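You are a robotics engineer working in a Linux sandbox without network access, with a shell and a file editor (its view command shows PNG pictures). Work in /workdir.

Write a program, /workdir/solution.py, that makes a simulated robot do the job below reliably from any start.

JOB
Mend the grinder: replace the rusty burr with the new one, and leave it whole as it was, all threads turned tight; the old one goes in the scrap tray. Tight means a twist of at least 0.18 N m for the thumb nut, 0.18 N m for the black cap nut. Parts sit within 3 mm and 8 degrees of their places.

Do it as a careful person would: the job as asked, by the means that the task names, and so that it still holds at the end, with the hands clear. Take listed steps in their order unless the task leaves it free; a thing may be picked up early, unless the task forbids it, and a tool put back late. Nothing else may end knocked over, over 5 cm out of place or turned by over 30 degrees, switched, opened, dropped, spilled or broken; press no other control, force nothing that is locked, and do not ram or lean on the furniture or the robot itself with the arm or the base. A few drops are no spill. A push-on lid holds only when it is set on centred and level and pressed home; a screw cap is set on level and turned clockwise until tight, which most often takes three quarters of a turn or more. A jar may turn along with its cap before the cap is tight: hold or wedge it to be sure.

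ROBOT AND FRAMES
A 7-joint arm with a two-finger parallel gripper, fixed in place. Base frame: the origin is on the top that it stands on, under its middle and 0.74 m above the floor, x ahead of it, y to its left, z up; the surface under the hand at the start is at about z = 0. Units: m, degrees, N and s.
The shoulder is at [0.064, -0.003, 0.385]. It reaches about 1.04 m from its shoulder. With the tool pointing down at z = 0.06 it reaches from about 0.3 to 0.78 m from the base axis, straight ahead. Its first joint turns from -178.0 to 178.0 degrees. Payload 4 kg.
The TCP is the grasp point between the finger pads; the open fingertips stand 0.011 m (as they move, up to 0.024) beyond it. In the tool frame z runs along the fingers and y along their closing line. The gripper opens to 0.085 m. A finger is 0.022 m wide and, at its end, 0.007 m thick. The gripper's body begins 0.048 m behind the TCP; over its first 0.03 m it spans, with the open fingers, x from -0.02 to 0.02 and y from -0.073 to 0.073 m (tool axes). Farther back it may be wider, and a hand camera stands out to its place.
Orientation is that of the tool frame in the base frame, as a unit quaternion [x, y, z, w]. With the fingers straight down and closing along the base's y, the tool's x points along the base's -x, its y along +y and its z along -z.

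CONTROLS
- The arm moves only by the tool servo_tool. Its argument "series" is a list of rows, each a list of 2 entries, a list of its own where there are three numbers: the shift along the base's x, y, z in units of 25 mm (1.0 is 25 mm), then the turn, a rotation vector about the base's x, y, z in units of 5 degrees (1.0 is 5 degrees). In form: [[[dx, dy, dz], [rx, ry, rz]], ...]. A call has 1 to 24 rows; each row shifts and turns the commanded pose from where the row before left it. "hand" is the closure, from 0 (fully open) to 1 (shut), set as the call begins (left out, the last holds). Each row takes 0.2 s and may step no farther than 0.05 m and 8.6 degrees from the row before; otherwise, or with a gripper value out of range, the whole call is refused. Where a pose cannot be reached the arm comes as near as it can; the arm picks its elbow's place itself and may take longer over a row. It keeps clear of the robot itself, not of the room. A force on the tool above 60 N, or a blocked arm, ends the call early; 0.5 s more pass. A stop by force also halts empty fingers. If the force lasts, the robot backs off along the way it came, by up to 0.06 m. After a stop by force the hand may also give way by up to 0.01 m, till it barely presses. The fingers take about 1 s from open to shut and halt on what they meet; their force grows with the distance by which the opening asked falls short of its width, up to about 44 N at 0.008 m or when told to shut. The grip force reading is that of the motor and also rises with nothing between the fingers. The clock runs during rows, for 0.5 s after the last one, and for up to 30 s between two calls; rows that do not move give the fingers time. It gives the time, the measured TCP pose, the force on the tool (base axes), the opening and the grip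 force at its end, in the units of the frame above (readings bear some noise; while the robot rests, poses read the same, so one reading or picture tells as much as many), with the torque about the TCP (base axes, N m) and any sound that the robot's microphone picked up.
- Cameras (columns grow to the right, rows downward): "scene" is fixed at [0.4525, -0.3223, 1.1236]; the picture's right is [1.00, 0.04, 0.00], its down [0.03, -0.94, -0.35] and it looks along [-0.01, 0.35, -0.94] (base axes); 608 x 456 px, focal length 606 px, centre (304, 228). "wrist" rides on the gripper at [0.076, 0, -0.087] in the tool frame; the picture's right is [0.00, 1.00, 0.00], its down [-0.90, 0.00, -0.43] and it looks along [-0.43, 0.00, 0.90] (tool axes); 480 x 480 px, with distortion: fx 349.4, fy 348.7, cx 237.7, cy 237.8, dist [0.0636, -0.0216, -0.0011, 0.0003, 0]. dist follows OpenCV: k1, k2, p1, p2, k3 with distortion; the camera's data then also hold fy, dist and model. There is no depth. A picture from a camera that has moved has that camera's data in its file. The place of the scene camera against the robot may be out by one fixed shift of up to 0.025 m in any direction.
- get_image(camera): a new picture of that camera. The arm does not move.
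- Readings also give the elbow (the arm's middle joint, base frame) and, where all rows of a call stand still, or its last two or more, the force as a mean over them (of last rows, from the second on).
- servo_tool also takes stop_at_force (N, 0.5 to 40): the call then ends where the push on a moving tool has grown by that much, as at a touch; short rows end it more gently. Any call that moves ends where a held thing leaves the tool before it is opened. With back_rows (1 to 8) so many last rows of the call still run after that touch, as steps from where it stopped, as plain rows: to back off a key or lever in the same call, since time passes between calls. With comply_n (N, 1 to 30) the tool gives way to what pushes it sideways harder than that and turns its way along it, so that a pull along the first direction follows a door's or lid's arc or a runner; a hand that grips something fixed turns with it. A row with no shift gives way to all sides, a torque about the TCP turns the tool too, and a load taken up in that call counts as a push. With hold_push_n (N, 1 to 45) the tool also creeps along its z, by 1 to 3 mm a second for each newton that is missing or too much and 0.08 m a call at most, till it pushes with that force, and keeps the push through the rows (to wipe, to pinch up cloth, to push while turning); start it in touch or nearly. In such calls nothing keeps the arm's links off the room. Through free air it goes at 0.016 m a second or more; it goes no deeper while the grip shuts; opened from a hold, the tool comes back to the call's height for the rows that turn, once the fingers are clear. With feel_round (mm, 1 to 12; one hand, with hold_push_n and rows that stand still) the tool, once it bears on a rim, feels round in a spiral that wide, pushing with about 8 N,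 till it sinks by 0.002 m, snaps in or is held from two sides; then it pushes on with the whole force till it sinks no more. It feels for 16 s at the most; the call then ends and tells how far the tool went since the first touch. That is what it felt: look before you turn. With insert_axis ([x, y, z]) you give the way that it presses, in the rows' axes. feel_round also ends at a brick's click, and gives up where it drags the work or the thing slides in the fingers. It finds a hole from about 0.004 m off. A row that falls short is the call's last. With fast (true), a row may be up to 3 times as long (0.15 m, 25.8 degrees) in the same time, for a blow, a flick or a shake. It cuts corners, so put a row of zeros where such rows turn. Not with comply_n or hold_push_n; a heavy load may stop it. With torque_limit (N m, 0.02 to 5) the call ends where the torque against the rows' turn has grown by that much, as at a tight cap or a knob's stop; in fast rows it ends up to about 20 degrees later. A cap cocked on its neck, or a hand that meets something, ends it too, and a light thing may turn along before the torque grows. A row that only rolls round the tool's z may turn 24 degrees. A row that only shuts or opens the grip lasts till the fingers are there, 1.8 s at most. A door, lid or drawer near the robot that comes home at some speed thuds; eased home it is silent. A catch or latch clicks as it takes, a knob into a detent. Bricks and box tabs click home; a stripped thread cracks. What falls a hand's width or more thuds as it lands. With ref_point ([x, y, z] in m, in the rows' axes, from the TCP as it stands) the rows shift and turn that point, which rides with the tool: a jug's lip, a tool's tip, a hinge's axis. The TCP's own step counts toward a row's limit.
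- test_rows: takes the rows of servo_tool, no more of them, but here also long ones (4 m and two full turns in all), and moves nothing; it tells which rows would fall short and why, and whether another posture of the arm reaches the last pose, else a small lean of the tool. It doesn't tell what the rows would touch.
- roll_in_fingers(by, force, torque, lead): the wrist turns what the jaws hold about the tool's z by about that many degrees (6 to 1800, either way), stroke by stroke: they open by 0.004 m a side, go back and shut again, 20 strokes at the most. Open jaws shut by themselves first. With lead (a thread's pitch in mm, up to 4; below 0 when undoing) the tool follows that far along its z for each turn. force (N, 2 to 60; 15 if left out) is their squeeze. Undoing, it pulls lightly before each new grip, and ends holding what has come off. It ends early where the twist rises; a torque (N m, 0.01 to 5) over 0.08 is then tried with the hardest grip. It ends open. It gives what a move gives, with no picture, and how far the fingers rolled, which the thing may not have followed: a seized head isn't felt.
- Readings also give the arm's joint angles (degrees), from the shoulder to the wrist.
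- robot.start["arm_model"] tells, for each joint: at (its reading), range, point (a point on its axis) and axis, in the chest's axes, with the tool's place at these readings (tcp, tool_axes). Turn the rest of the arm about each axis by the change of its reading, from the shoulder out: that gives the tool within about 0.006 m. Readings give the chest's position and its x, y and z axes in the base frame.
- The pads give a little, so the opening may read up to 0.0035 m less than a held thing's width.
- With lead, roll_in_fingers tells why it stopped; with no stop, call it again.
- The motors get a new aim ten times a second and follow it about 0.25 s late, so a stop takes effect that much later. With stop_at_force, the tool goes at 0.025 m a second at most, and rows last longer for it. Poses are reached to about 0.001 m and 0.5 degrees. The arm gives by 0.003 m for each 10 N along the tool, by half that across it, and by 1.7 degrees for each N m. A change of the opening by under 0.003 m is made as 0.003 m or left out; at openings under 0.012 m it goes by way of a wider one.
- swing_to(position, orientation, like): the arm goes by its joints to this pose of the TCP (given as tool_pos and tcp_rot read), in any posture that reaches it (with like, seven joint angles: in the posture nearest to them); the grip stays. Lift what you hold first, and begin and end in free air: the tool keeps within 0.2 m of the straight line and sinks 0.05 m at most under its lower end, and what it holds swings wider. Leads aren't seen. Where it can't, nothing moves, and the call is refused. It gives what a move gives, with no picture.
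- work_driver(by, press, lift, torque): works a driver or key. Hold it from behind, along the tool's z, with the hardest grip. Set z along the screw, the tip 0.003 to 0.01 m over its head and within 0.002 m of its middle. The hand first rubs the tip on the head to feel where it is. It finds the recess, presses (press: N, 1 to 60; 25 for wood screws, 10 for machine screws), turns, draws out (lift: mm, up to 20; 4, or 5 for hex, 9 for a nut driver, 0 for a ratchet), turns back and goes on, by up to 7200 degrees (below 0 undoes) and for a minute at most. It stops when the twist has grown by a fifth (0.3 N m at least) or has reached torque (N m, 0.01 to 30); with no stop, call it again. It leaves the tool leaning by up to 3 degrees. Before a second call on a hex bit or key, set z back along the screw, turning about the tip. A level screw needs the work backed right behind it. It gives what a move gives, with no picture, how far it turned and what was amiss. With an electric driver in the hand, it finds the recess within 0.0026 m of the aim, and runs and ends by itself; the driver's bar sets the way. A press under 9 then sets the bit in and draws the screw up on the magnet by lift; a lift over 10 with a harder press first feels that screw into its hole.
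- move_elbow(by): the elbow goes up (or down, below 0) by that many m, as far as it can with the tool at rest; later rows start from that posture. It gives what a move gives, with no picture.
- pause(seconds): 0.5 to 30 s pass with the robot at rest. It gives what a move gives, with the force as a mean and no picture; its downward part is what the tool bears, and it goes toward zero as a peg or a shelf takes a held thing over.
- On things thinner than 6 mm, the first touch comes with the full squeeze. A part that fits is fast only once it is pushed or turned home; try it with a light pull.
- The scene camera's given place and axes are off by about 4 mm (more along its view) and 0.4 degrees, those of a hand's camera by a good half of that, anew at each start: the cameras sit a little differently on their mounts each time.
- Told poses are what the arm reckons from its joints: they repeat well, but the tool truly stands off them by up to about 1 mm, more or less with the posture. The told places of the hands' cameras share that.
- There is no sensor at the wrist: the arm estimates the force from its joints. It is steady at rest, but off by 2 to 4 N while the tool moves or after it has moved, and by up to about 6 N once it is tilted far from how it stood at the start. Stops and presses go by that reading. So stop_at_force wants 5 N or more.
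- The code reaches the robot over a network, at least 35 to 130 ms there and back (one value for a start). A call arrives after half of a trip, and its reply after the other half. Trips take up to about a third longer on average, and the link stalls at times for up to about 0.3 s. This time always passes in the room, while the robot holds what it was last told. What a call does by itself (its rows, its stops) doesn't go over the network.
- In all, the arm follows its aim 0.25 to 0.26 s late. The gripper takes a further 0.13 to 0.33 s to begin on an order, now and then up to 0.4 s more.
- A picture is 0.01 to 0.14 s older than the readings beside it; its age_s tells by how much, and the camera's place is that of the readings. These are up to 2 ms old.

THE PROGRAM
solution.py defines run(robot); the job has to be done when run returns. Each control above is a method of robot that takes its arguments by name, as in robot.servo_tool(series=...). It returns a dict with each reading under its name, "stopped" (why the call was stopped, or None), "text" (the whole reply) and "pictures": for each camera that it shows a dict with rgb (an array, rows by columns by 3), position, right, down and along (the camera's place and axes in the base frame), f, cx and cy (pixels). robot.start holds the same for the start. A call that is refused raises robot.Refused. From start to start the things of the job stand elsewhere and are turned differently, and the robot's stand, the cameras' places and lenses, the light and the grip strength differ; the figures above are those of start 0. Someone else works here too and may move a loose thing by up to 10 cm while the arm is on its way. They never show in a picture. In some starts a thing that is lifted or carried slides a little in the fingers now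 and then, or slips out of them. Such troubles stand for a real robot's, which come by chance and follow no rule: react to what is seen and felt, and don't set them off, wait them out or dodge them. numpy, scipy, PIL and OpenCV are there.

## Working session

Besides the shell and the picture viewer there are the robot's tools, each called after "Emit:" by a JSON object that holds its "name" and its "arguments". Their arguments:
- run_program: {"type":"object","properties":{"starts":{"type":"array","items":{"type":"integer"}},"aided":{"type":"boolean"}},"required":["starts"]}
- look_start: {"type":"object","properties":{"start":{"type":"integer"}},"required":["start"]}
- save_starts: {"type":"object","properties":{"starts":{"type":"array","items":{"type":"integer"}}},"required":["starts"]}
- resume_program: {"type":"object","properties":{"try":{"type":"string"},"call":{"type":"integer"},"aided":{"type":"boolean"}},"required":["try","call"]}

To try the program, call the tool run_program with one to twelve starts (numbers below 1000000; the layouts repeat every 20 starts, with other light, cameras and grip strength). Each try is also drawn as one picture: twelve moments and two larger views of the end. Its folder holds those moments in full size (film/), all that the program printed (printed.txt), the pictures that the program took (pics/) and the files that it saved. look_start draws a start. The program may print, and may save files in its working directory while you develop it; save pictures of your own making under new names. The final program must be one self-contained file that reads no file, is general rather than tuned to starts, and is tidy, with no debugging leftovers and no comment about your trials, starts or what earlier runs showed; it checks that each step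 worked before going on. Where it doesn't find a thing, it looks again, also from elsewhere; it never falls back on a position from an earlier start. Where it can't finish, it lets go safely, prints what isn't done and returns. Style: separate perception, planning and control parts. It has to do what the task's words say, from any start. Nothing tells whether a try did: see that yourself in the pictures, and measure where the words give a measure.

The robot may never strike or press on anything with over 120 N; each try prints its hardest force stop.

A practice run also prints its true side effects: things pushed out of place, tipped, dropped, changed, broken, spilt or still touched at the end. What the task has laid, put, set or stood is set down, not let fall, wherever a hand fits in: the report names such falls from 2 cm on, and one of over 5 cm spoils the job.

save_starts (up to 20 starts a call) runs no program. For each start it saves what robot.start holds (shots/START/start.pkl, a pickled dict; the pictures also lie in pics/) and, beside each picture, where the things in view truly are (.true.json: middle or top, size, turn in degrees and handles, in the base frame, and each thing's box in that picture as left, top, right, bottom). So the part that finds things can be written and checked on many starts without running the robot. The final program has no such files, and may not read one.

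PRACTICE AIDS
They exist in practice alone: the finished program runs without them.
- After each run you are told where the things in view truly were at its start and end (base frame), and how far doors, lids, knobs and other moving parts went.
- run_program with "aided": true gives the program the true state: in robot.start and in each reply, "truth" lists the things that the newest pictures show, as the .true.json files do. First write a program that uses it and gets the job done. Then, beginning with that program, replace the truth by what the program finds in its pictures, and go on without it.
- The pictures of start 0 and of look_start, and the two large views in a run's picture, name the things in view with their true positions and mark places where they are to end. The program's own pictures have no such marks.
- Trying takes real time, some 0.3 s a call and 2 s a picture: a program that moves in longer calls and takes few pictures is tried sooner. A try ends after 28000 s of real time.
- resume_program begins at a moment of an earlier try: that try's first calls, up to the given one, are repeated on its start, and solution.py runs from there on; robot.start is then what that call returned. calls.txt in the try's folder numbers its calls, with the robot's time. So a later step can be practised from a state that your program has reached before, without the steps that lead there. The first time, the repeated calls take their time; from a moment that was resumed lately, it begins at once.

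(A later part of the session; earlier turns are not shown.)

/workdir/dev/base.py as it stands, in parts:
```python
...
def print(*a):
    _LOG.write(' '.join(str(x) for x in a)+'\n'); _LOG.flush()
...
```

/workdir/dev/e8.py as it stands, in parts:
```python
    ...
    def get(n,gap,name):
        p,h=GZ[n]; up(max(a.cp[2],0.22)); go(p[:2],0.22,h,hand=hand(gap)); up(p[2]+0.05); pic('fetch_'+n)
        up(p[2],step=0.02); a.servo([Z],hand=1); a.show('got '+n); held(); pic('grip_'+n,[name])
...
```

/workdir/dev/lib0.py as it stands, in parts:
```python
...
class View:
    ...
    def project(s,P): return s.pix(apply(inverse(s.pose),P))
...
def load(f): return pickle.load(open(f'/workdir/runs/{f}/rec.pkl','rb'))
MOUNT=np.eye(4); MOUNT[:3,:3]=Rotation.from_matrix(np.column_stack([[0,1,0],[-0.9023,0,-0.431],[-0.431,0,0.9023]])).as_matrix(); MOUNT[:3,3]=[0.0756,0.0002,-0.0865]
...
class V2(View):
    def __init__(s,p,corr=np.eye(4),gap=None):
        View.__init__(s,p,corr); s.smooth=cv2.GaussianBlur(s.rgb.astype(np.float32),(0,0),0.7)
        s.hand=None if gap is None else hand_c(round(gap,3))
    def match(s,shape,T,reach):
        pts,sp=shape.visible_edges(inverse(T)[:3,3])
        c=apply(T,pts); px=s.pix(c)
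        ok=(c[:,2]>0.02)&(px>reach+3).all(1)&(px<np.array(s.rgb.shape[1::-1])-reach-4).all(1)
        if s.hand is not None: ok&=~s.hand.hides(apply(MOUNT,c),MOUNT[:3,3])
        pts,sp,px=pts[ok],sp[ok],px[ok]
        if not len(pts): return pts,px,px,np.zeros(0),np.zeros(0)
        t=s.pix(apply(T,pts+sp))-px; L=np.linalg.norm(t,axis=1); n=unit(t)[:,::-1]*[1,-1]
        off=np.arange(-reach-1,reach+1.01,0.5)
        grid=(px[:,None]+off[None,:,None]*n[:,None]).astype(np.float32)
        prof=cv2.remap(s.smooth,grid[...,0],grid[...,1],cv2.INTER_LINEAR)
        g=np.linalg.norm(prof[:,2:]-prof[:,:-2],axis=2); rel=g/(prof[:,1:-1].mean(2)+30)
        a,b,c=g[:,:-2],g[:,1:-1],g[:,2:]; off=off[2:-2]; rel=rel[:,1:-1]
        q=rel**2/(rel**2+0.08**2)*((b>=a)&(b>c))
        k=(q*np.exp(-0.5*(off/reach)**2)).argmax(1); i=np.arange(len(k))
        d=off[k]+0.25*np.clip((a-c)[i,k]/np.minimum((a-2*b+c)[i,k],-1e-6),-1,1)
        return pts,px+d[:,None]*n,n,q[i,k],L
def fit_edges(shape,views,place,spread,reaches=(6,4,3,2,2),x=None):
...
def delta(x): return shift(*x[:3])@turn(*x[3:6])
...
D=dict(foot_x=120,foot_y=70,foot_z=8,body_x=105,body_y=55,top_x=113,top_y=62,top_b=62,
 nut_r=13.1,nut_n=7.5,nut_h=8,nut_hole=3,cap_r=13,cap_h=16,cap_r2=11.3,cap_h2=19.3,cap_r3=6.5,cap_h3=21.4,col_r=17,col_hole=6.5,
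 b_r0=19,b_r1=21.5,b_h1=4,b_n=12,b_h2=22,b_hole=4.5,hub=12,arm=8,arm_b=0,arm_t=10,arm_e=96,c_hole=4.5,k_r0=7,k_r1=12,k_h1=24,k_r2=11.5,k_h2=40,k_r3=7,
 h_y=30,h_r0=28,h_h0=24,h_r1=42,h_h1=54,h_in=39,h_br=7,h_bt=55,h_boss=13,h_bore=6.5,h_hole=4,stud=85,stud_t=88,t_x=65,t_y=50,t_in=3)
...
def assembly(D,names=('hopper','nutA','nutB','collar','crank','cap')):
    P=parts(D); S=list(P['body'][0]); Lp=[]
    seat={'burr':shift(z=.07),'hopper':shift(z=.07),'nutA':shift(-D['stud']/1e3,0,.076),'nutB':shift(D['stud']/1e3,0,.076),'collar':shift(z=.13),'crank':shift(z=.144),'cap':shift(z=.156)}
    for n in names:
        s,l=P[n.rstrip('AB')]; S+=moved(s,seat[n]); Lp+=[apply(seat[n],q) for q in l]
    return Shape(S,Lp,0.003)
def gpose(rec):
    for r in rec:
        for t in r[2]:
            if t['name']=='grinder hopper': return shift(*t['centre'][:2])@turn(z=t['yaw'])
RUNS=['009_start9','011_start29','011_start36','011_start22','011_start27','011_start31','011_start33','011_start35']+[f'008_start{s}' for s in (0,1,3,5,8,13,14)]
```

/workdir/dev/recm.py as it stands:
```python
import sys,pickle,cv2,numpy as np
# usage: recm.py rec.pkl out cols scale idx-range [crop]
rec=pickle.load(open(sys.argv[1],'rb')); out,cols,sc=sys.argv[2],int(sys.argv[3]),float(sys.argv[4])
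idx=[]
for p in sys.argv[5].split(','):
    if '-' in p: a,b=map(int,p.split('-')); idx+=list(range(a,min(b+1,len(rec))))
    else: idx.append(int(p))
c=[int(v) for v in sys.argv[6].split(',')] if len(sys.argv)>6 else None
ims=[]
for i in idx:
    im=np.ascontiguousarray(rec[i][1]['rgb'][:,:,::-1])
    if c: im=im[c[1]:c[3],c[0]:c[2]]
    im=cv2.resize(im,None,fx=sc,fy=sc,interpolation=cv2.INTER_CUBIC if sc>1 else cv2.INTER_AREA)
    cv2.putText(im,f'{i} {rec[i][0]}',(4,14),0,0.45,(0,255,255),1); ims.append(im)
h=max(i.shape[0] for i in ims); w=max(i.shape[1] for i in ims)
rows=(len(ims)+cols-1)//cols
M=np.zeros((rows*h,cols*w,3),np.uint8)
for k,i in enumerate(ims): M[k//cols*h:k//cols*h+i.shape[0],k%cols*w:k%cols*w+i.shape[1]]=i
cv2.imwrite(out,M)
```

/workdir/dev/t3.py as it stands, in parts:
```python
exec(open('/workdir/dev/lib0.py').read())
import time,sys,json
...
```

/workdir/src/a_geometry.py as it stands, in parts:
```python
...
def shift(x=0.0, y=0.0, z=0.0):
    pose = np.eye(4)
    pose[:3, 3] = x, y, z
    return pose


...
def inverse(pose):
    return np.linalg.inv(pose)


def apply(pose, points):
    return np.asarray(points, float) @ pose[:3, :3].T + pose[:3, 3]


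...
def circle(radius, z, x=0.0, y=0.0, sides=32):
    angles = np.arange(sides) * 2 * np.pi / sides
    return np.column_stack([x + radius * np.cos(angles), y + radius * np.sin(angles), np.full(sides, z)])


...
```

View /workdir/v/a.png

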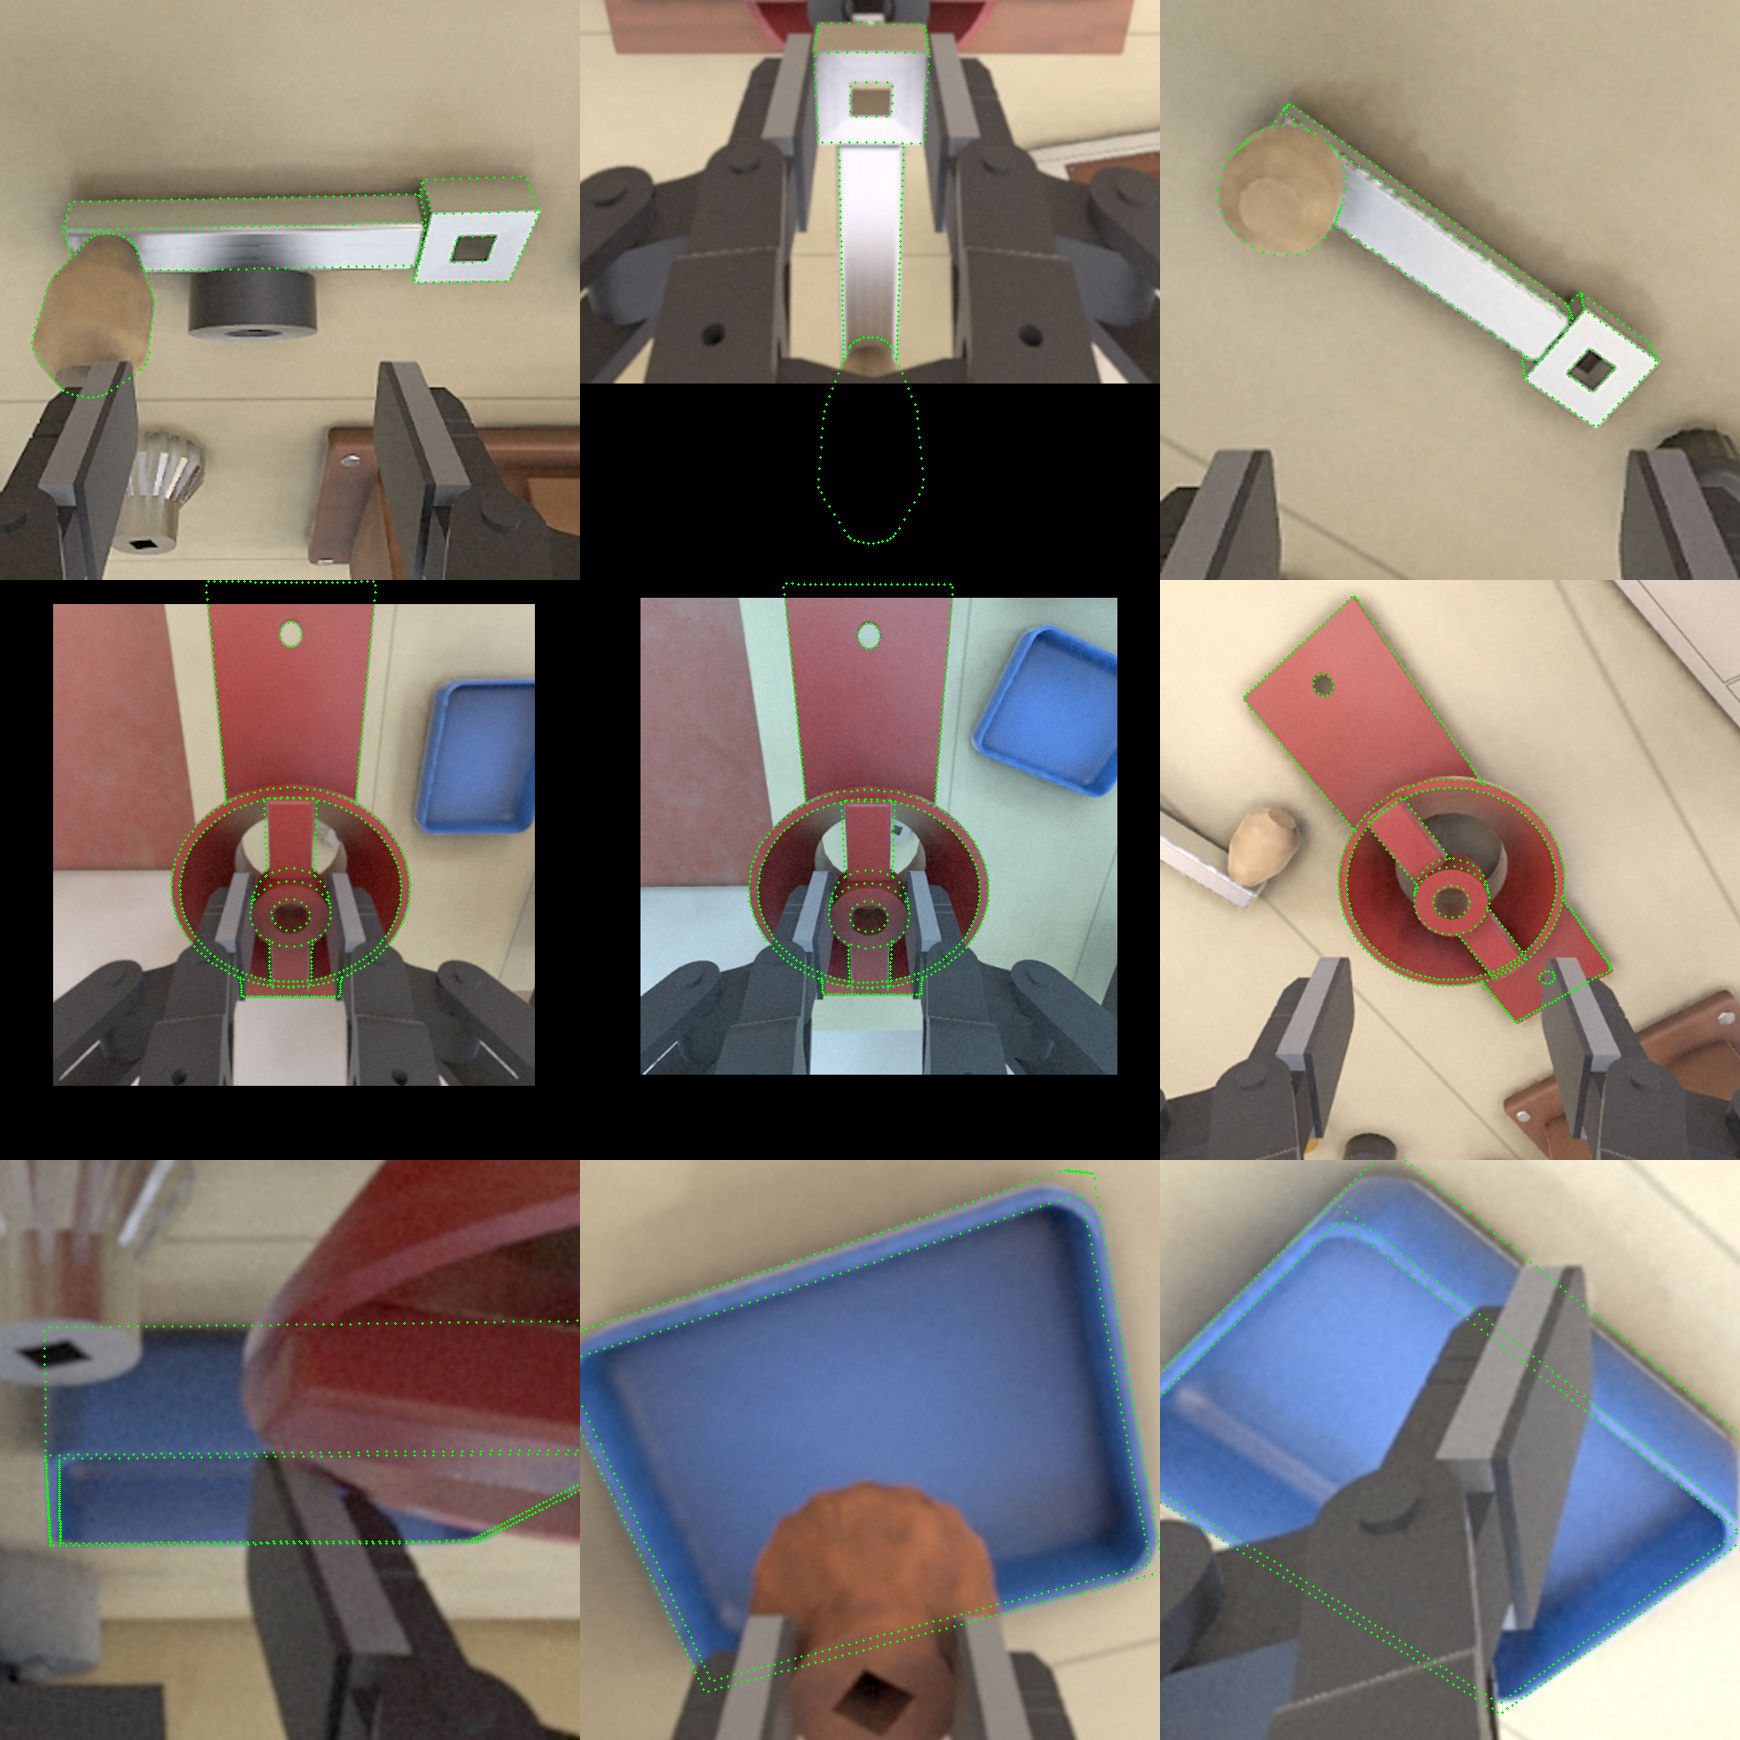

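```bash
cd /workdir && python - <<'E'
s=open('dev/lib0.py').read()
s=s.replace("s.smooth=cv2.GaussianBlur(s.rgb.astype(np.float32),(0,0),0.7)","s.smooth=cv2.GaussianBlur((s.rgb.astype(np.float32)/255)**GAMMA,(0,0),0.7)")
s=s.replace("rel=g/(prof[:,1:-1].mean(2)+30)","rel=g/(GAMMA*(prof[:,1:-1].mean(2)+1e-4)**(1-1/GAMMA)*(prof[:,1:-1].mean(2)**(1/GAMMA)+0.12))")
s+='''
import os
GAMMA=float(os.environ.get('GAMMA',2.2))
D.update(nut_hole=3.25,cap_h=15,col_hole=7.6,b_hole=4.4,arm=7.5,arm_e=98,k_r0=6.25,k_h1=25.5,k_r2=12.25,k_r3=5.75,h_r0=25,h_boss=13,h_y=29,h_h1=52,h_br=7.5,h_bt=54,h_r1=42,foot_x=119,foot_z=10,top_x=112,top_b=63,nut_r=13.2)
'''
open('dev/lib0.py','w').write(s)
E
(OMP_NUM_THREADS=1 python dev/t3.py g > /tmp/g.txt 2>&1 &); OMP_NUM_THREADS=1 timeout 550 python dev/t3.py p | awk 'NR%3==1'; sleep 100; cat /tmp/g.txt
```

```text
37 {'cap': 12, 'collar': 15, 'nut': 26, 'crank': 21, 'burr': 23, 'hopper': 15, 'tray': 7}
0.638 {'nut_r': 13.2, 'nut_n': 7.5, 'nut_h': 8, 'nut_hole': 3.5}
0.773 {'cap_r': 13, 'cap_h': 15, 'cap_r2': 11.3, 'cap_h2': 19.3, 'cap_r3': 6.5, 'cap_h3': 21.4}
0.661 {'col_r': 17, 'col_hole': 7.6}
0.546 {'b_r0': 19, 'b_r1': 21.5, 'b_h1': 4, 'b_n': 12, 'b_h2': 22.25, 'b_hole': 4.4}
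0.649 {'hub': 12, 'arm': 7.5, 'arm_b': 0, 'arm_t': 10, 'arm_e': 97.75, 'c_hole': 4.5, 'k_r0': 6.5, 'k_r1': 12, 'k_h1': 25.5, 'k_r2': 12.0, 'k_h2': 40.75, 'k_r3': 5.75}
0.599 {'h_y': 29.25, 'h_r0': 25, 'h_h0': 24, 'h_r1': 42, 'h_h1': 51.25, 'h_in': 39, 'h_br': 7.25, 'h_bt': 52.0, 'h_boss': 14.0, 'h_bore': 5.5, 'h_hole': 4}
0.508 {'t_x': 65, 't_y': 50, 't_in': 2.75}
37 {'cap': 12, 'collar': 15, 'nut': 26, 'crank': 21, 'burr': 23, 'hopper': 15, 'tray': 7}
0.617 {'foot_x': 119, 'foot_y': 70, 'foot_z': 10, 'top_x': 112, 'top_y': 62, 'top_b': 63, 'h_y': 29, 'h_r1': 42, 'h_h1': 52, 'h_in': 39, 'h_br': 7.5, 'h_bt': 54, 'nut_r': 13.2, 'nut_h': 9.0, 'stud_t': 87.0}
0.625 {'foot_x': 119, 'foot_y': 70, 'foot_z': 10, 'top_x': 112, 'top_y': 62, 'top_b': 63, 'h_y': 29, 'h_r1': 42, 'h_h1': 51.5, 'h_in': 39, 'h_br': 7.5, 'h_bt': 54, 'nut_r': 13.7, 'nut_h': 9.5, 'stud_t': 87.0}
0.636 {'foot_x': 119, 'foot_y': 70, 'foot_z': 10.25, 'top_x': 112, 'top_y': 62, 'top_b': 63.25, 'h_y': 28.75, 'h_r1': 42.25, 'h_h1': 51.25, 'h_in': 39, 'h_br': 7.5, 'h_bt': 53.5, 'nut_r': 13.7, 'nut_h': 9.5, 'stud_t': 87.0}
```

```bash
cd /workdir && cat >> dev/lib0.py <<'E'
D.update(nut_hole=3.4,k_h2=40.5,k_r2=12,k_r0=6.5,h_h1=51.5,h_bt=53,h_boss=13.3,h_bore=6,stud_t=87,nut_r=13.3)
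E
cat > dev/t5.py <<'E'
exec(open('/workdir/dev/lib0.py').read())
np.set_printoptions(precision=2,suppress=True,linewidth=170)
A=assembly(D); SC=np.array([1e3]*3+[1]*3)
ALL=('hopper','nutA','nutB','collar','crank','cap')
for f in RUNS[:9]:
    rec=load(f); G=gpose(rec)
    R=[r for r in rec if r[0] in('mid','cal')]
    views=[V2(r[1],gap=r[3]['finger_gap']) for r in R]
    for i,v in enumerate(views): v.i=i
    n=len(views)
    place=lambda x,v: inverse(shift(*x[12+3*v.i:15+3*v.i])@v.told@delta(x[6:12]))@G@delta(x[:6])
    x,s=fit_edges(A,views,place,[.005,.005,.001,0,0,2,.003,.003,.003,.3,.3,.3]+[.0005]*3*n,(8,6,4,3,2,2,2))
    print(f,'G',x[:6]*SC,'C',x[6:12]*SC,round(s,2))
    for v,r in zip(views,R):
        tool=v.told@inverse(MOUNT); 
        print('     view resid',x[12+3*v.i:15+3*v.i]*1e3,' reading-cam',(r[3]['tool_pos']-tool[:3,3])*1e3,' cmd-cam',(G[:2,3]-tool[:2,3])*1e3)
E
python dev/t5.py
```

```text
009_start9 G [ 0.28  0.46 -0.32  0.    0.   -0.05] C [-0.14  1.9  -2.38  0.01 -0.12 -0.06] 0.55
     view resid [ 0.08 -0.34  0.51]  reading-cam [ 0.7  -0.3   0.46]  cmd-cam [ 0.7 -0.4]
     view resid [0.08 0.24 0.2 ]  reading-cam [0.44 0.35 0.28]  cmd-cam [0.44 0.05]
     view resid [-0.24  0.04 -0.14]  reading-cam [ 0.97  0.25 -0.21]  cmd-cam [1.17 0.35]
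     view resid [ 0.08  0.07 -0.49]  reading-cam [1.01 0.03 0.32]  cmd-cam [ 0.61 -0.27]
011_start29 G [-0.56 -0.85  0.09  0.    0.   -0.18] C [ 0.25  1.97  1.83 -0.15  0.07  0.05] 0.55
     view resid [0.12 0.14 0.31]  reading-cam [-0.5  -0.68  0.2 ]  cmd-cam [-0.3  -0.58]
     view resid [ 0.1   0.01 -0.21]  reading-cam [-0.61 -0.79 -0.07]  cmd-cam [-0.21 -0.79]
     view resid [0.01 0.09 0.33]  reading-cam [-0.56 -0.86  0.67]  cmd-cam [-0.36 -0.56]
     view resid [-0.23 -0.25 -0.46]  reading-cam [-0.78 -1.13  0.54]  cmd-cam [-0.98 -0.93]
011_start36 G [-0.39  0.75 -0.2   0.    0.   -0.04] C [ 0.51 -0.12 -2.01  0.03 -0.07 -0.05] 0.63
     view resid [0.16 0.08 0.17]  reading-cam [-0.26  0.38 -0.16]  cmd-cam [-0.26  0.18]
     view resid [-0.02 -0.09  0.18]  reading-cam [-0.84  0.48  0.29]  cmd-cam [-0.44  0.28]
     view resid [0.07 0.01 0.19]  reading-cam [0.22 0.41 0.08]  cmd-cam [0.22 0.81]
     view resid [-0.22  0.01 -0.48]  reading-cam [-0.54  0.34  0.03]  cmd-cam [-0.34  0.44]
011_start22 G [ 0.77  2.23 -0.14  0.    0.   -0.04] C [-0.18  2.67 -0.2  -0.03  0.02  0.04] 0.6
     view resid [0.04 0.1  0.19]  reading-cam [0.49 0.58 0.11]  cmd-cam [0.19 0.78]
     view resid [0.07 0.11 0.09]  reading-cam [-0.18  0.83  0.33]  cmd-cam [-0.18  0.83]
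     view resid [-0.07  0.05  0.05]  reading-cam [0.46 0.91 0.34]  cmd-cam [0.36 1.01]
     view resid [-0.03 -0.24 -0.29]  reading-cam [0.23 0.38 0.37]  cmd-cam [0.13 0.38]
011_start27 G [-0.44  0.22  0.19  0.    0.   -0.18] C [ 2.26 -0.26  1.72 -0.1   0.26  0.11] 0.59
     view resid [0.1  0.12 0.17]  reading-cam [0.12 0.71 0.27]  cmd-cam [0.32 0.41]
     view resid [ 0.11 -0.2   0.03]  reading-cam [-0.42  0.94  0.33]  cmd-cam [-0.32  0.84]
     view resid [0.19 0.18 0.37]  reading-cam [0.5  0.86 0.39]  cmd-cam [0.1  0.86]
     view resid [-0.4  -0.09 -0.61]  reading-cam [-0.07  0.37  0.4 ]  cmd-cam [-0.37  0.57]
011_start31 G [ 0.72  0.57 -0.38  0.    0.   -0.11] C [-2.06  0.27 -3.72  0.11 -0.05 -0.02] 0.54
     view resid [ 0.09 -0.05  0.14]  reading-cam [ 0.46  0.31 -0.3 ]  cmd-cam [0.96 0.31]
     view resid [0.13 0.08 0.05]  reading-cam [ 0.35  0.8  -0.01]  cmd-cam [0.05 1.3 ]
     view resid [-0.12  0.08  0.31]  reading-cam [0.57 0.51 0.37]  cmd-cam [0.27 0.81]
     view resid [-0.09 -0.1  -0.41]  reading-cam [ 0.33  0.43 -0.13]  cmd-cam [ 0.13 -0.17]
011_start33 G [-0.96  1.35 -0.13  0.    0.   -0.23] C [-0.26  0.76 -0.92  0.09  0.05 -0.  ] 0.62
     view resid [ 0.   -0.    0.15]  reading-cam [0.11 0.28 0.07]  cmd-cam [0.21 0.38]
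     view resid [-0.02  0.03  0.01]  reading-cam [0.12 1.87 0.5 ]  cmd-cam [0.32 1.27]
     view resid [-0.02 -0.03 -0.09]  reading-cam [ 0.79 -0.38  0.5 ]  cmd-cam [0.99 0.22]
     view resid [ 0.04  0.01 -0.04]  reading-cam [0.35 0.35 0.05]  cmd-cam [0.25 0.25]
011_start35 G [-0.09 -0.24  0.07  0.    0.   -0.17] C [-0.57  1.27  1.38 -0.17  0.1   0.07] 0.59
     view resid [-0.03 -0.24 -0.09]  reading-cam [-0.    0.58  0.07]  cmd-cam [-0.2   0.58]
     view resid [-0.24  0.12 -0.11]  reading-cam [ 0.41  0.68 -0.13]  cmd-cam [0.21 0.88]
     view resid [-0.1  -0.29  0.56]  reading-cam [ 0.05 -0.02  0.51]  cmd-cam [ 0.55 -0.12]
     view resid [ 0.36  0.41 -0.38]  reading-cam [0.14 0.74 0.24]  cmd-cam [0.44 0.64]
008_start0 G [-0.25 -0.67 -0.36  0.    0.    0.16] C [-2.52  0.84 -3.19 -0.27 -0.12 -0.01] 0.61
     view resid [0.08 0.04 0.23]  reading-cam [0.12 0.36 0.19]  cmd-cam [0.32 0.26]
     view resid [0.03 0.09 0.2 ]  reading-cam [ 0.53  0.66 -0.  ]  cmd-cam [0.33 0.66]
     view resid [ 0.01 -0.1  -0.3 ]  reading-cam [0.37 0.26 0.06]  cmd-cam [0.27 0.06]
     view resid [-0.11 -0.03 -0.04]  reading-cam [0.57 0.46 0.06]  cmd-cam [0.97 0.36]
```

```bash
cd /workdir && cat > dev/t6.py <<'E'
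exec(open('/workdir/dev/lib0.py').read())
np.set_printoptions(precision=2,suppress=True,linewidth=170)
for f in RUNS[:8]:
    rec=load(f); A=[];b=[];P=[];rot=[]
    for tag,p,tr,st in rec:
        if 'dist' not in p: continue
        v=View(p); tool=v.told@inverse(MOUNT); R=tool[:3,:3]
        A.append(np.hstack([np.eye(3),R])); b.append((st['tool_pos']-tool[:3,3])*1e3); P.append(st['tool_pos'])
        rot.append(np.degrees(Rotation.from_matrix(Rotation.from_quat(st['tcp_rot']).as_matrix()@R.T).as_rotvec()))
    A=np.vstack(A); b=np.concatenate(b); x=np.linalg.solve(A.T@A+0.3*np.eye(6),A.T@b); r=(b-A@x).reshape(-1,3)
    P=np.array(P); Q=np.column_stack([P-P.mean(0)]); k=np.linalg.lstsq(Q,r,rcond=None)[0]
    print(f,'base',x[:3],'tool',x[3:],'res',r.std(0),'after pos-linear',(r-Q@k).std(0),'rot',np.mean(rot,0),np.std(rot,0))
E
python dev/t6.py; grep -E "^(on stud|in[0-9]|burr|hopper|collar|crank|down|got)" runs/009_start9/log.txt | cut -c1-150 | head -50
```

```text
009_start9 base [0.65 0.26 0.1 ] tool [-0.14  0.2  -0.19] res [0.22 0.24 0.27] after pos-linear [0.21 0.23 0.27] rot [-0.04  0.07 -0.03] [0.07 0.06 0.06]
011_start29 base [-0.46 -0.67  0.83] tool [-0.18  0.25  0.56] res [0.21 0.21 0.31] after pos-linear [0.21 0.2  0.3 ] rot [-0.03  0.08 -0.04] [0.06 0.05 0.05]
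011_start36 base [-0.44  0.46  0.49] tool [-0.18  0.31  0.49] res [0.16 0.19 0.18] after pos-linear [0.16 0.19 0.18] rot [0.   0.02 0.04] [0.07 0.06 0.05]
011_start22 base [0.29 0.99 0.1 ] tool [-0.17  0.44 -0.12] res [0.28 0.21 0.26] after pos-linear [0.27 0.2  0.25] rot [0.06 0.   0.12] [0.05 0.07 0.06]
011_start27 base [-0.02  0.98  0.15] tool [-0.19  0.35 -0.14] res [0.22 0.24 0.28] after pos-linear [0.22 0.24 0.27] rot [-0.01  0.01  0.05] [0.05 0.05 0.05]
011_start31 base [ 0.47  0.66 -0.01] tool [-0.19  0.24 -0.02] res [0.24 0.23 0.25] after pos-linear [0.23 0.22 0.24] rot [ 0.03 -0.04 -0.03] [0.06 0.07 0.06]
011_start33 base [0.66 0.66 0.11] tool [-0.18  0.38 -0.11] res [0.24 0.23 0.26] after pos-linear [0.24 0.23 0.26] rot [ 0.01 -0.03  0.05] [0.06 0.06 0.06]
011_start35 base [0.35 0.51 0.07] tool [-0.19  0.18 -0.08] res [0.22 0.16 0.22] after pos-linear [0.21 0.16 0.21] rot [-0.01  0.06  0.01] [0.06 0.05 0.05]
down cap t117.0 p[0.3601, 0.4205, 0.028] e[0.0, 0.0, 0.0] h54.3 F[-0.6, -0.5, 1.6] T[0.04, -0.05, 0.15] gap 0.0268 39.1 J3,7 19.7,24.8
down crank t133.5 p[0.2199, 0.4902, 0.024] e[0.0, 0.0, 0.0] h90.2 F[0.0, -0.1, 1.7] T[-0.03, 0.23, 0.1] gap 0.024 38.8 J3,7 12.8,34.9
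down collar t152.1 p[0.3704, 0.4999, 0.0254] e[0.0, 0.0, 0.0] h58.3 F[-0.2, 0.3, 0.9] T[0.04, 0.13, 0.15] gap 0.0329 38.4 J3,7 21.3,19.0
down nutA t269.5 p[0.2896, 0.4189, 0.0345] e[0.0, 0.0, 0.0] h61.3 F[-1.2, -0.2, 1.2] T[0.06, 0.06, 0.0] gap 0.0268 39.3 J3,7 17.6,27.1
down nutB t381.2 p[0.2999, 0.5005, 0.0347] e[0.0, 0.0, 0.0] h64.3 F[-0.3, -0.9, 1.1] T[0.02, 0.1, 0.13] gap 0.0264 39.0 J3,7 -3.3,-3.4
down hopper t401.5 p[0.4993, 0.4404, 0.0699] e[0.0, 0.0, 0.0] h0.0 F[-0.2, 1.4, -0.8] T[-0.19, 0.19, 0.0] gap 0.026 39.1 J3,7 9.6,-38.5
burr t459.9 p[0.5001, 0.29, 0.1204] e[0.0, 0.0, 0.0] h-0.1 F[0.4, 0.9, -0.7] T[-0.11, 0.15, 0.16] gap 0.0248 38.6 J3,7 5.6,-28.5
got hopper t468.7 p[0.4997, 0.4402, 0.0692] e[0.4, -0.2, -0.7] h0.3 F[-0.6, -0.7, 0.4] T[0.2, 0.13, 0.0] gap 0.026 38.7 J3,7 5.6,-40.7
hopper t485.2 p[0.5006, 0.2903, 0.1393] e[0.0, 0.0, 0.0] h0.3 F[0.5, 0.2, -1.2] T[-0.14, 0.03, 0.11] gap 0.026 38.9 J3,7 4.8,-29.0
got nutA t495.5 p[0.2887, 0.419, 0.034] e[-0.9, 0.1, -0.5] h60.9 F[-0.1, -0.6, 0.9] T[0.05, 0.11, 0.17] gap 0.0264 39.0 J3,7 -6.4,-11.4
on stud t507.3 p[0.5858, 0.2902, 0.1189] e[0.0, 0.0, 0.0] h133.8 F[-0.3, -0.8, 0.3] T[0.25, -0.12, 0.11] gap 0.0264 38.6 J3,7 -27.6,86.8
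in0 dz -2.7 t511.4 p[0.5852, 0.2891, 0.1162] e[-0.6, -1.1, -1.2] h-76.6 F[-0.3, -4.7, -5.0] T[0.14, 0.12, -0.08] gap 0.0248 39.1 J3,7 46.8,-76.1
in1 dz -2.6 t521.9 p[0.5853, 0.2894, 0.1163] e[-0.5, -0.8, 1.7] h-76.1 F[-3.9, -2.9, 3.2] T[-0.03, 0.16, 0.09] gap 0.0264 38.7 J3,7 44.8,-76.9
in2 dz -2.8 t533.0 p[0.5853, 0.2896, 0.1161] e[-0.5, -0.6, 0.3] h-76.5 F[-4.0, -4.0, 1.1] T[0.0, 0.05, 0.11] gap 0.0268 38.8 J3,7 54.8,-72.4
in3 dz -3.0 t543.6 p[0.5852, 0.29, 0.1159] e[-0.6, -0.2, 1.0] h-76.0 F[-4.6, -2.7, 2.8] T[0.04, -0.03, 0.05] gap 0.0248 38.5 J3,7 44.7,-76.6
in4 dz -3.7 t553.7 p[0.5851, 0.2898, 0.1152] e[-0.7, -0.4, 0.5] h-76.2 F[-2.8, -1.7, 0.4] T[0.01, 0.15, 0.1] gap 0.0268 38.6 J3,7 44.9,-76.3
in5 dz -4.0 t563.3 p[0.5851, 0.2902, 0.1149] e[-0.7, 0.0, 1.0] h-76.0 F[-3.9, -3.0, 2.1] T[0.09, 0.07, 0.1] gap 0.0268 39.1 J3,7 46.4,-75.8
in6 dz -4.1 t573.5 p[0.5853, 0.2891, 0.1148] e[-0.5, -1.1, 1.0] h-76.4 F[-2.1, -3.3, 4.3] T[-0.1, 0.09, 0.22] gap 0.0248 38.5 J3,7 47.9,-75.4
in7 dz -4.7 t583.5 p[0.5851, 0.2896, 0.1142] e[-0.7, -0.6, 0.4] h-76.6 F[-1.3, -3.5, 1.1] T[-0.12, 0.04, 0.01] gap 0.0264 39.4 J3,7 49.8,-74.7
in8 dz -4.8 t595.0 p[0.5853, 0.2898, 0.1141] e[-0.5, -0.4, 0.9] h-76.2 F[1.0, -1.9, 1.0] T[-0.13, 0.07, 0.01] gap 0.0268 38.6 J3,7 51.0,-73.6
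in9 dz -5.4 t607.6 p[0.5853, 0.2894, 0.1135] e[-0.5, -0.8, 0.1] h-76.5 F[-1.2, -4.5, 0.5] T[-0.05, -0.01, 0.2] gap 0.0248 38.4 J3,7 52.7,-73.2
in10 dz -5.5 t616.5 p[0.5857, 0.2902, 0.1134] e[0.0, 0.0, 0.0] h35.2 F[0.1, 0.2, 1.0] T[0.03, -0.07, -0.2] gap 0.0264 38.7 J3,7 -0.6,6.3
got nutB t643.5 p[0.3002, 0.5004, 0.035] e[0.3, -0.1, 0.3] h64.2 F[-0.9, -0.7, 0.6] T[0.2, -0.14, -0.07] gap 0.0264 39.0 J3,7 -6.6,-7.1
on stud t656.5 p[0.4156, 0.2895, 0.117] e[0.0, 0.0, 0.0] h144.0 F[0.0, -0.9, 0.3] T[0.13, 0.14, 0.05] gap 0.0264 39.0 J3,7 -25.0,78.0
in0 dz -0.8 t660.3 p[0.4153, 0.2894, 0.1162] e[-0.3, -0.1, 0.7] h-66.2 F[-1.6, -1.6, 3.6] T[-0.05, -0.06, 0.21] gap 0.0248 38.7 J3,7 31.5,-72.0
in1 dz -1.1 t669.3 p[0.4152, 0.2902, 0.1159] e[-0.4, 0.7, 1.9] h-65.5 F[-2.4, -0.9, 6.0] T[0.33, -0.05, 0.08] gap 0.0268 38.5 J3,7 31.3,-71.8
in2 dz -1.7 t681.8 p[0.4147, 0.2906, 0.1153] e[-0.9, 1.1, 0.9] h-65.6 F[-3.3, -0.1, 2.7] T[0.05, -0.23, -0.12] gap 0.0268 39.3 J3,7 31.3,-72.2
in3 dz -2.3 t691.0 p[0.415, 0.2901, 0.1147] e[-0.6, 0.6, 0.8] h-65.8 F[-3.1, -0.3, 4.0] T[0.16, 0.02, -0.11] gap 0.0248 38.5 J3,7 28.1,-74.6
in4 dz -2.9 t700.1 p[0.415, 0.2907, 0.1141] e[-0.6, 1.2, 0.7] h-65.9 F[-2.8, -0.7, 4.6] T[0.22, 0.17, -0.01] gap 0.0268 39.0 J3,7 27.8,-75.7
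in5 dz -3.6 t709.3 p[0.4149, 0.2901, 0.1134] e[-0.7, 0.6, 1.2] h-65.7 F[-3.3, 0.8, 2.7] T[-0.07, 0.11, -0.04] gap 0.0268 38.6 J3,7 28.0,-74.5
in6 dz -3.8 t719.6 p[0.4149, 0.2902, 0.1132] e[-0.7, 0.7, 0.8] h-65.9 F[-2.6, 0.6, 3.2] T[0.1, 0.09, 0.01] gap 0.0248 38.3 J3,7 28.5,-74.8
in7 dz -4.4 t731.7 p[0.4149, 0.2902, 0.1126] e[-0.7, 0.7, 1.2] h-65.7 F[-4.0, 0.2, 3.4] T[0.04, 0.03, -0.08] gap 0.0268 39.0 J3,7 28.8,-74.1
in8 dz -4.6 t742.2 p[0.4149, 0.2904, 0.1124] e[-0.7, 0.9, 0.6] h-65.6 F[-3.1, 0.8, 4.7] T[-0.01, 0.07, 0.04] gap 0.0268 38.7 J3,7 29.0,-74.0
in9 dz -5.3 t752.4 p[0.4151, 0.2898, 0.1117] e[-0.5, 0.3, 0.5] h-65.7 F[-0.8, -1.1, 3.8] T[-0.22, -0.02, 0.03] gap 0.0248 38.6 J3,7 30.9,-71.6
in10 dz -6.0 t761.2 p[0.4156, 0.2898, 0.111] e[0.0, 0.0, 0.0] h9.1 F[-1.3, 0.2, 1.0] T[0.11, 0.04, -0.23] gap 0.0248 39.1 J3,7 9.0,-19.4
got collar t792.1 p[0.3707, 0.5003, 0.0257] e[0.3, 0.4, 0.3] h58.7 F[-0.4, -0.1, 1.1] T[0.02, 0.08, 0.06] gap 0.0329 38.3 J3,7 0.6,1.2
collar t807.0 p[0.5009, 0.2905, 0.1557] e[0.0, 0.0, 0.0] h33.9 F[-0.5, 0.3, 1.3] T[-0.15, -0.13, 0.09] gap 0.0329 39.0 J3,7 5.6,4.9
got crank t816.7 p[0.2201, 0.4901, 0.0241] e[0.2, -0.1, 0.1] h90.2 F[-0.7, 0.2, 2.1] T[-0.1, 0.03, 0.03] gap 0.024 38.9 J3,7 -6.0,10.3
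crank t830.5 p[0.5005, 0.2905, 0.1679] e[0.0, 0.0, 0.0] h90.0 F[-1.6, -0.4, 1.5] T[0.13, 0.0, 0.16] gap 0.024 38.6 J3,7 -9.7,49.4
got cap t839.9 p[0.3606, 0.4207, 0.0283] e[0.5, 0.2, 0.3] h54.6 F[-1.8, -0.4, 1.6] T[-0.06, -0.12, 0.13] gap 0.0268 38.5 J3,7 -1.5,-1.3
on stud t852.2 p[0.5005, 0.2908, 0.1925] e[0.0, 0.0, 0.0] h138.4 F[-0.6, -1.3, 1.8] T[0.01, -0.01, 0.22] gap 0.0268 39.0 J3,7 -23.7,89.3
in0 dz -3.0 t856.3 p[0.5, 0.2898, 0.1895] e[-0.5, -1.0, -1.5] h-71.9 F[-1.4, -4.4, -5.6] T[0.18, -0.07, -0.02] gap 0.0268 38.7 J3,7 61.1,-66.2
in1 dz -3.7 t866.3 p[0.5001, 0.2896, 0.1888] e[-0.4, -1.2, 0.9] h-71.6 F[-4.3, -4.9, 3.0] T[0.15, -0.32, 0.05] gap 0.0264 38.7 J3,7 57.6,-67.6
in2 dz -4.0 t876.5 p[0.5001, 0.2899, 0.1885] e[-0.4, -0.9, 0.7] h-71.6 F[-5.1, -3.5, 1.5] T[0.18, -0.14, 0.04] gap 0.0268 38.4 J3,7 57.4,-67.7
in3 dz -4.4 t889.5 p[0.5004, 0.2888, 0.1881] e[-0.1, -2.0, 0.9] h-71.6 F[-2.7, -4.9, 4.2] T[0.2, 0.06, -0.02] gap 0.0264 38.8 J3,7 59.1,-66.8
in4 dz -4.3 t900.5 p[0.5001, 0.2897, 0.1882] e[-0.4, -1.1, 1.3] h-72.0 F[-3.6, -4.1, 5.2] T[0.05, 0.0, -0.03] gap 0.0264 38.5 J3,7 58.8,-67.5
in5 dz -4.4 t910.2 p[0.5003, 0.2893, 0.1881] e[-0.2, -1.5, 1.0] h-71.8 F[-3.2, -4.2, 3.0] T[0.24, -0.23, 0.02] gap 0.0268 38.8 J3,7 56.9,-68.1
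in6 dz -4.9 t920.0 p[0.5001, 0.2895, 0.1876] e[-0.4, -1.3, 1.1] h-71.8 F[-3.7, -3.8, 3.3] T[-0.06, -0.26, 0.17] gap 0.0264 38.6 J3,7 56.8,-68.1
in7 dz -4.9 t931.5 p[0.5002, 0.2896, 0.1876] e[-0.3, -1.2, 0.7] h-71.6 F[-3.7, -3.6, 2.2] T[-0.05, -0.39, 0.11] gap 0.0264 39.0 J3,7 56.6,-68.0
in8 dz -5.4 t941.2 p[0.5001, 0.2899, 0.1871] e[-0.4, -0.9, -0.3] h-72.0 F[-3.7, -3.2, 1.1] T[-0.01, -0.28, 0.19] gap 0.0268 38.9 J3,7 56.6,-68.2
```

```bash
cd /workdir && cat runs/0{05,06,07,09,10,11}_*/log.txt 2>/dev/null | grep ">>" | sed 's/[0-9.]\+/N/g' | sort | uniq -c | sort -rn | head -20 | cut -c1-220; cat > dev/t7.py <<'E'
exec(open('/workdir/dev/lib0.py').read())
np.set_printoptions(precision=2,suppress=True,linewidth=170)
import json
def feat(rgb):
    l=np.log(cv2.GaussianBlur(rgb.astype(np.float32),(0,0),1.0)+8); return np.dstack([l[...,0]-l[...,1],l[...,2]-l[...,1],l.max(2)])
def at(F,px):
    px=np.round(px).astype(int); ok=(px>=0).all(1)&(px[:,0]<F.shape[1])&(px[:,1]<F.shape[0]); return F[px[ok,1],px[ok,0]]
PTS={'nut':np.vstack([circle(.008,.098,x) for x in(-.085,.085)]),'hopper':np.vstack([circle(.005,.076,x,y) for x in(-.058,.058) for y in (-.015,.015)]),'wood':np.vstack([circle(.008,.07,x,y) for x in(-.08,.08) for y in(-.047,.047)]),'cap':circle(.006,.178),'knob':circle(.005,.19,0,.088)}
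acc={}
def add(cam,p,G,T,gap=None):
    v=V2(p); F=feat(p['rgb']); tab=apply(G,np.array([[x,y,0] for x in np.arange(-.2,.2,.01) for y in np.arange(-.22,-.1,.01)]))
    px=v.project(tab); 
    if cam=='wrist': px=px[px[:,1]<270]
    t=at(F,px)
    if len(t)<30: return
    ref=np.median(t,0); acc.setdefault((cam,'ref'),[]).append(ref[None]); acc.setdefault((cam,'table'),[]).append(t-ref)
    for k,q in PTS.items():
        px=v.project(apply(G,q))
        if cam=='wrist': px=px[px[:,1]<270]
        a=at(F,px)
        if len(a): acc.setdefault((cam,k),[]).append(np.median(a,0)[None]-ref)
for f in RUNS:
    rec=load(f); G=gpose(rec)
    for r in rec:
        if r[0] in('mid','cal'): add('wrist',r[1],G,r[2])
for k,a in acc.items():
    a=np.vstack(a); print(k,len(a),'lo',np.percentile(a,3,0),'med',np.median(a,0),'hi',np.percentile(a,97,0))
ims=[]
for s in range(20):
    st=pickle.load(open(f'shots/{s}/start.pkl','rb')); p=st['pictures']['scene']; F=feat(p['rgb'])
    l=F[...,2]; ref=np.median(F[l>np.median(l)],0); print(s,ref,end=' | ')
E
python dev/t7.py; python dev/recm.py runs/011_start33/rec.pkl v/a.png 6 0.55 8,9,10,15,16,17,22,23,29,30,31,36,37,38,48,49,50,55
```

```text
     26     >> stopped in row N: the force on the tool changed by as much as was asked; the commanded pose now lies on the row's line, as far along as the tool got
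      3     >> stops so far: N, the hardest at N N
      3     >> stopped in row N: the torque grew by the amount asked; the commanded pose is now the measured one
      2     >> strokes: N
      2     >> stopped in row N: the held thing left the tool; the commanded pose is now the measured one
      2     >> stopped in row N: the arm was blocked; the commanded pose is now the measured one
      2     >> mean force: [N, N, N]
      2     >> mean force: [N, -N, N]
      2     >> fingers rolled: N
      1     >> stops so far: N
      1     >> stopped: the twist at the wrist rose to the torque asked for
      1     >> out of reach, approached as far as the arm can: row N (row N: joint N at its end (N is at the shoulder); short by N m and N degrees)
      1     >> mean force: [-N, -N, N]
('wrist', 'ref') 60 lo [-0.19 -0.27  5.18] med [ 0.1  -0.21  5.31] hi [ 0.16 -0.06  5.5 ]
('wrist', 'table') 10918 lo [-0.01 -0.04 -0.28] med [0. 0. 0.] hi [0.02 0.02 0.06]
('wrist', 'nut') 60 lo [ 0.06 -0.85 -0.3 ] med [ 0.14 -0.7  -0.09] hi [ 0.22 -0.56  0.25]
('wrist', 'hopper') 60 lo [ 0.51  0.13 -0.65] med [ 0.6   0.21 -0.47] hi [ 0.69  0.26 -0.34]
('wrist', 'wood') 60 lo [ 0.27 -0.02 -0.55] med [ 0.29 -0.   -0.37] hi [ 0.3   0.04 -0.27]
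('wrist', 'cap') 60 lo [-0.13  0.21 -1.27] med [-0.08  0.26 -1.03] hi [-0.04  0.32 -0.76]
('wrist', 'knob') 29 lo [ 0.07 -0.12 -0.21] med [ 0.09 -0.06 -0.05] hi [ 0.11 -0.03  0.07]
0 [ 0.1  -0.22  5.24] | 1 [ 0.08 -0.17  5.32] | 2 [ 0.09 -0.21  5.29] | 3 [ 0.07 -0.2   5.2 ] | 4 [ 0.03 -0.16  5.31] | 5 [ 0.02 -0.18  5.23] | 6 [ 0.1  -0.21  5.2 ] | 7 [ 0.06 -0.17  5.25] | 8 [ 0.16 -0.1   5.46] | 9 [ 0.12 -0.09  5.26] | 10 [ 0.07 -0.19  5.21] | 11 [ 0.07 -0.16  5.4 ] | 12 [ 0.04 -0.17  5.29] | 13 [ 0.09 -0.24  5.32] | 14 [ 0.09 -0.2   5.34] | 15 [ 0.07 -0.2   5.33] | 16 [ 0.1  -0.06  5.31] | 17 [ 0.09 -0.23  5.22] | 18 [ 0.05 -0.15  5.33] | 19 [ 0.09 -0.19  5.31] | 
```

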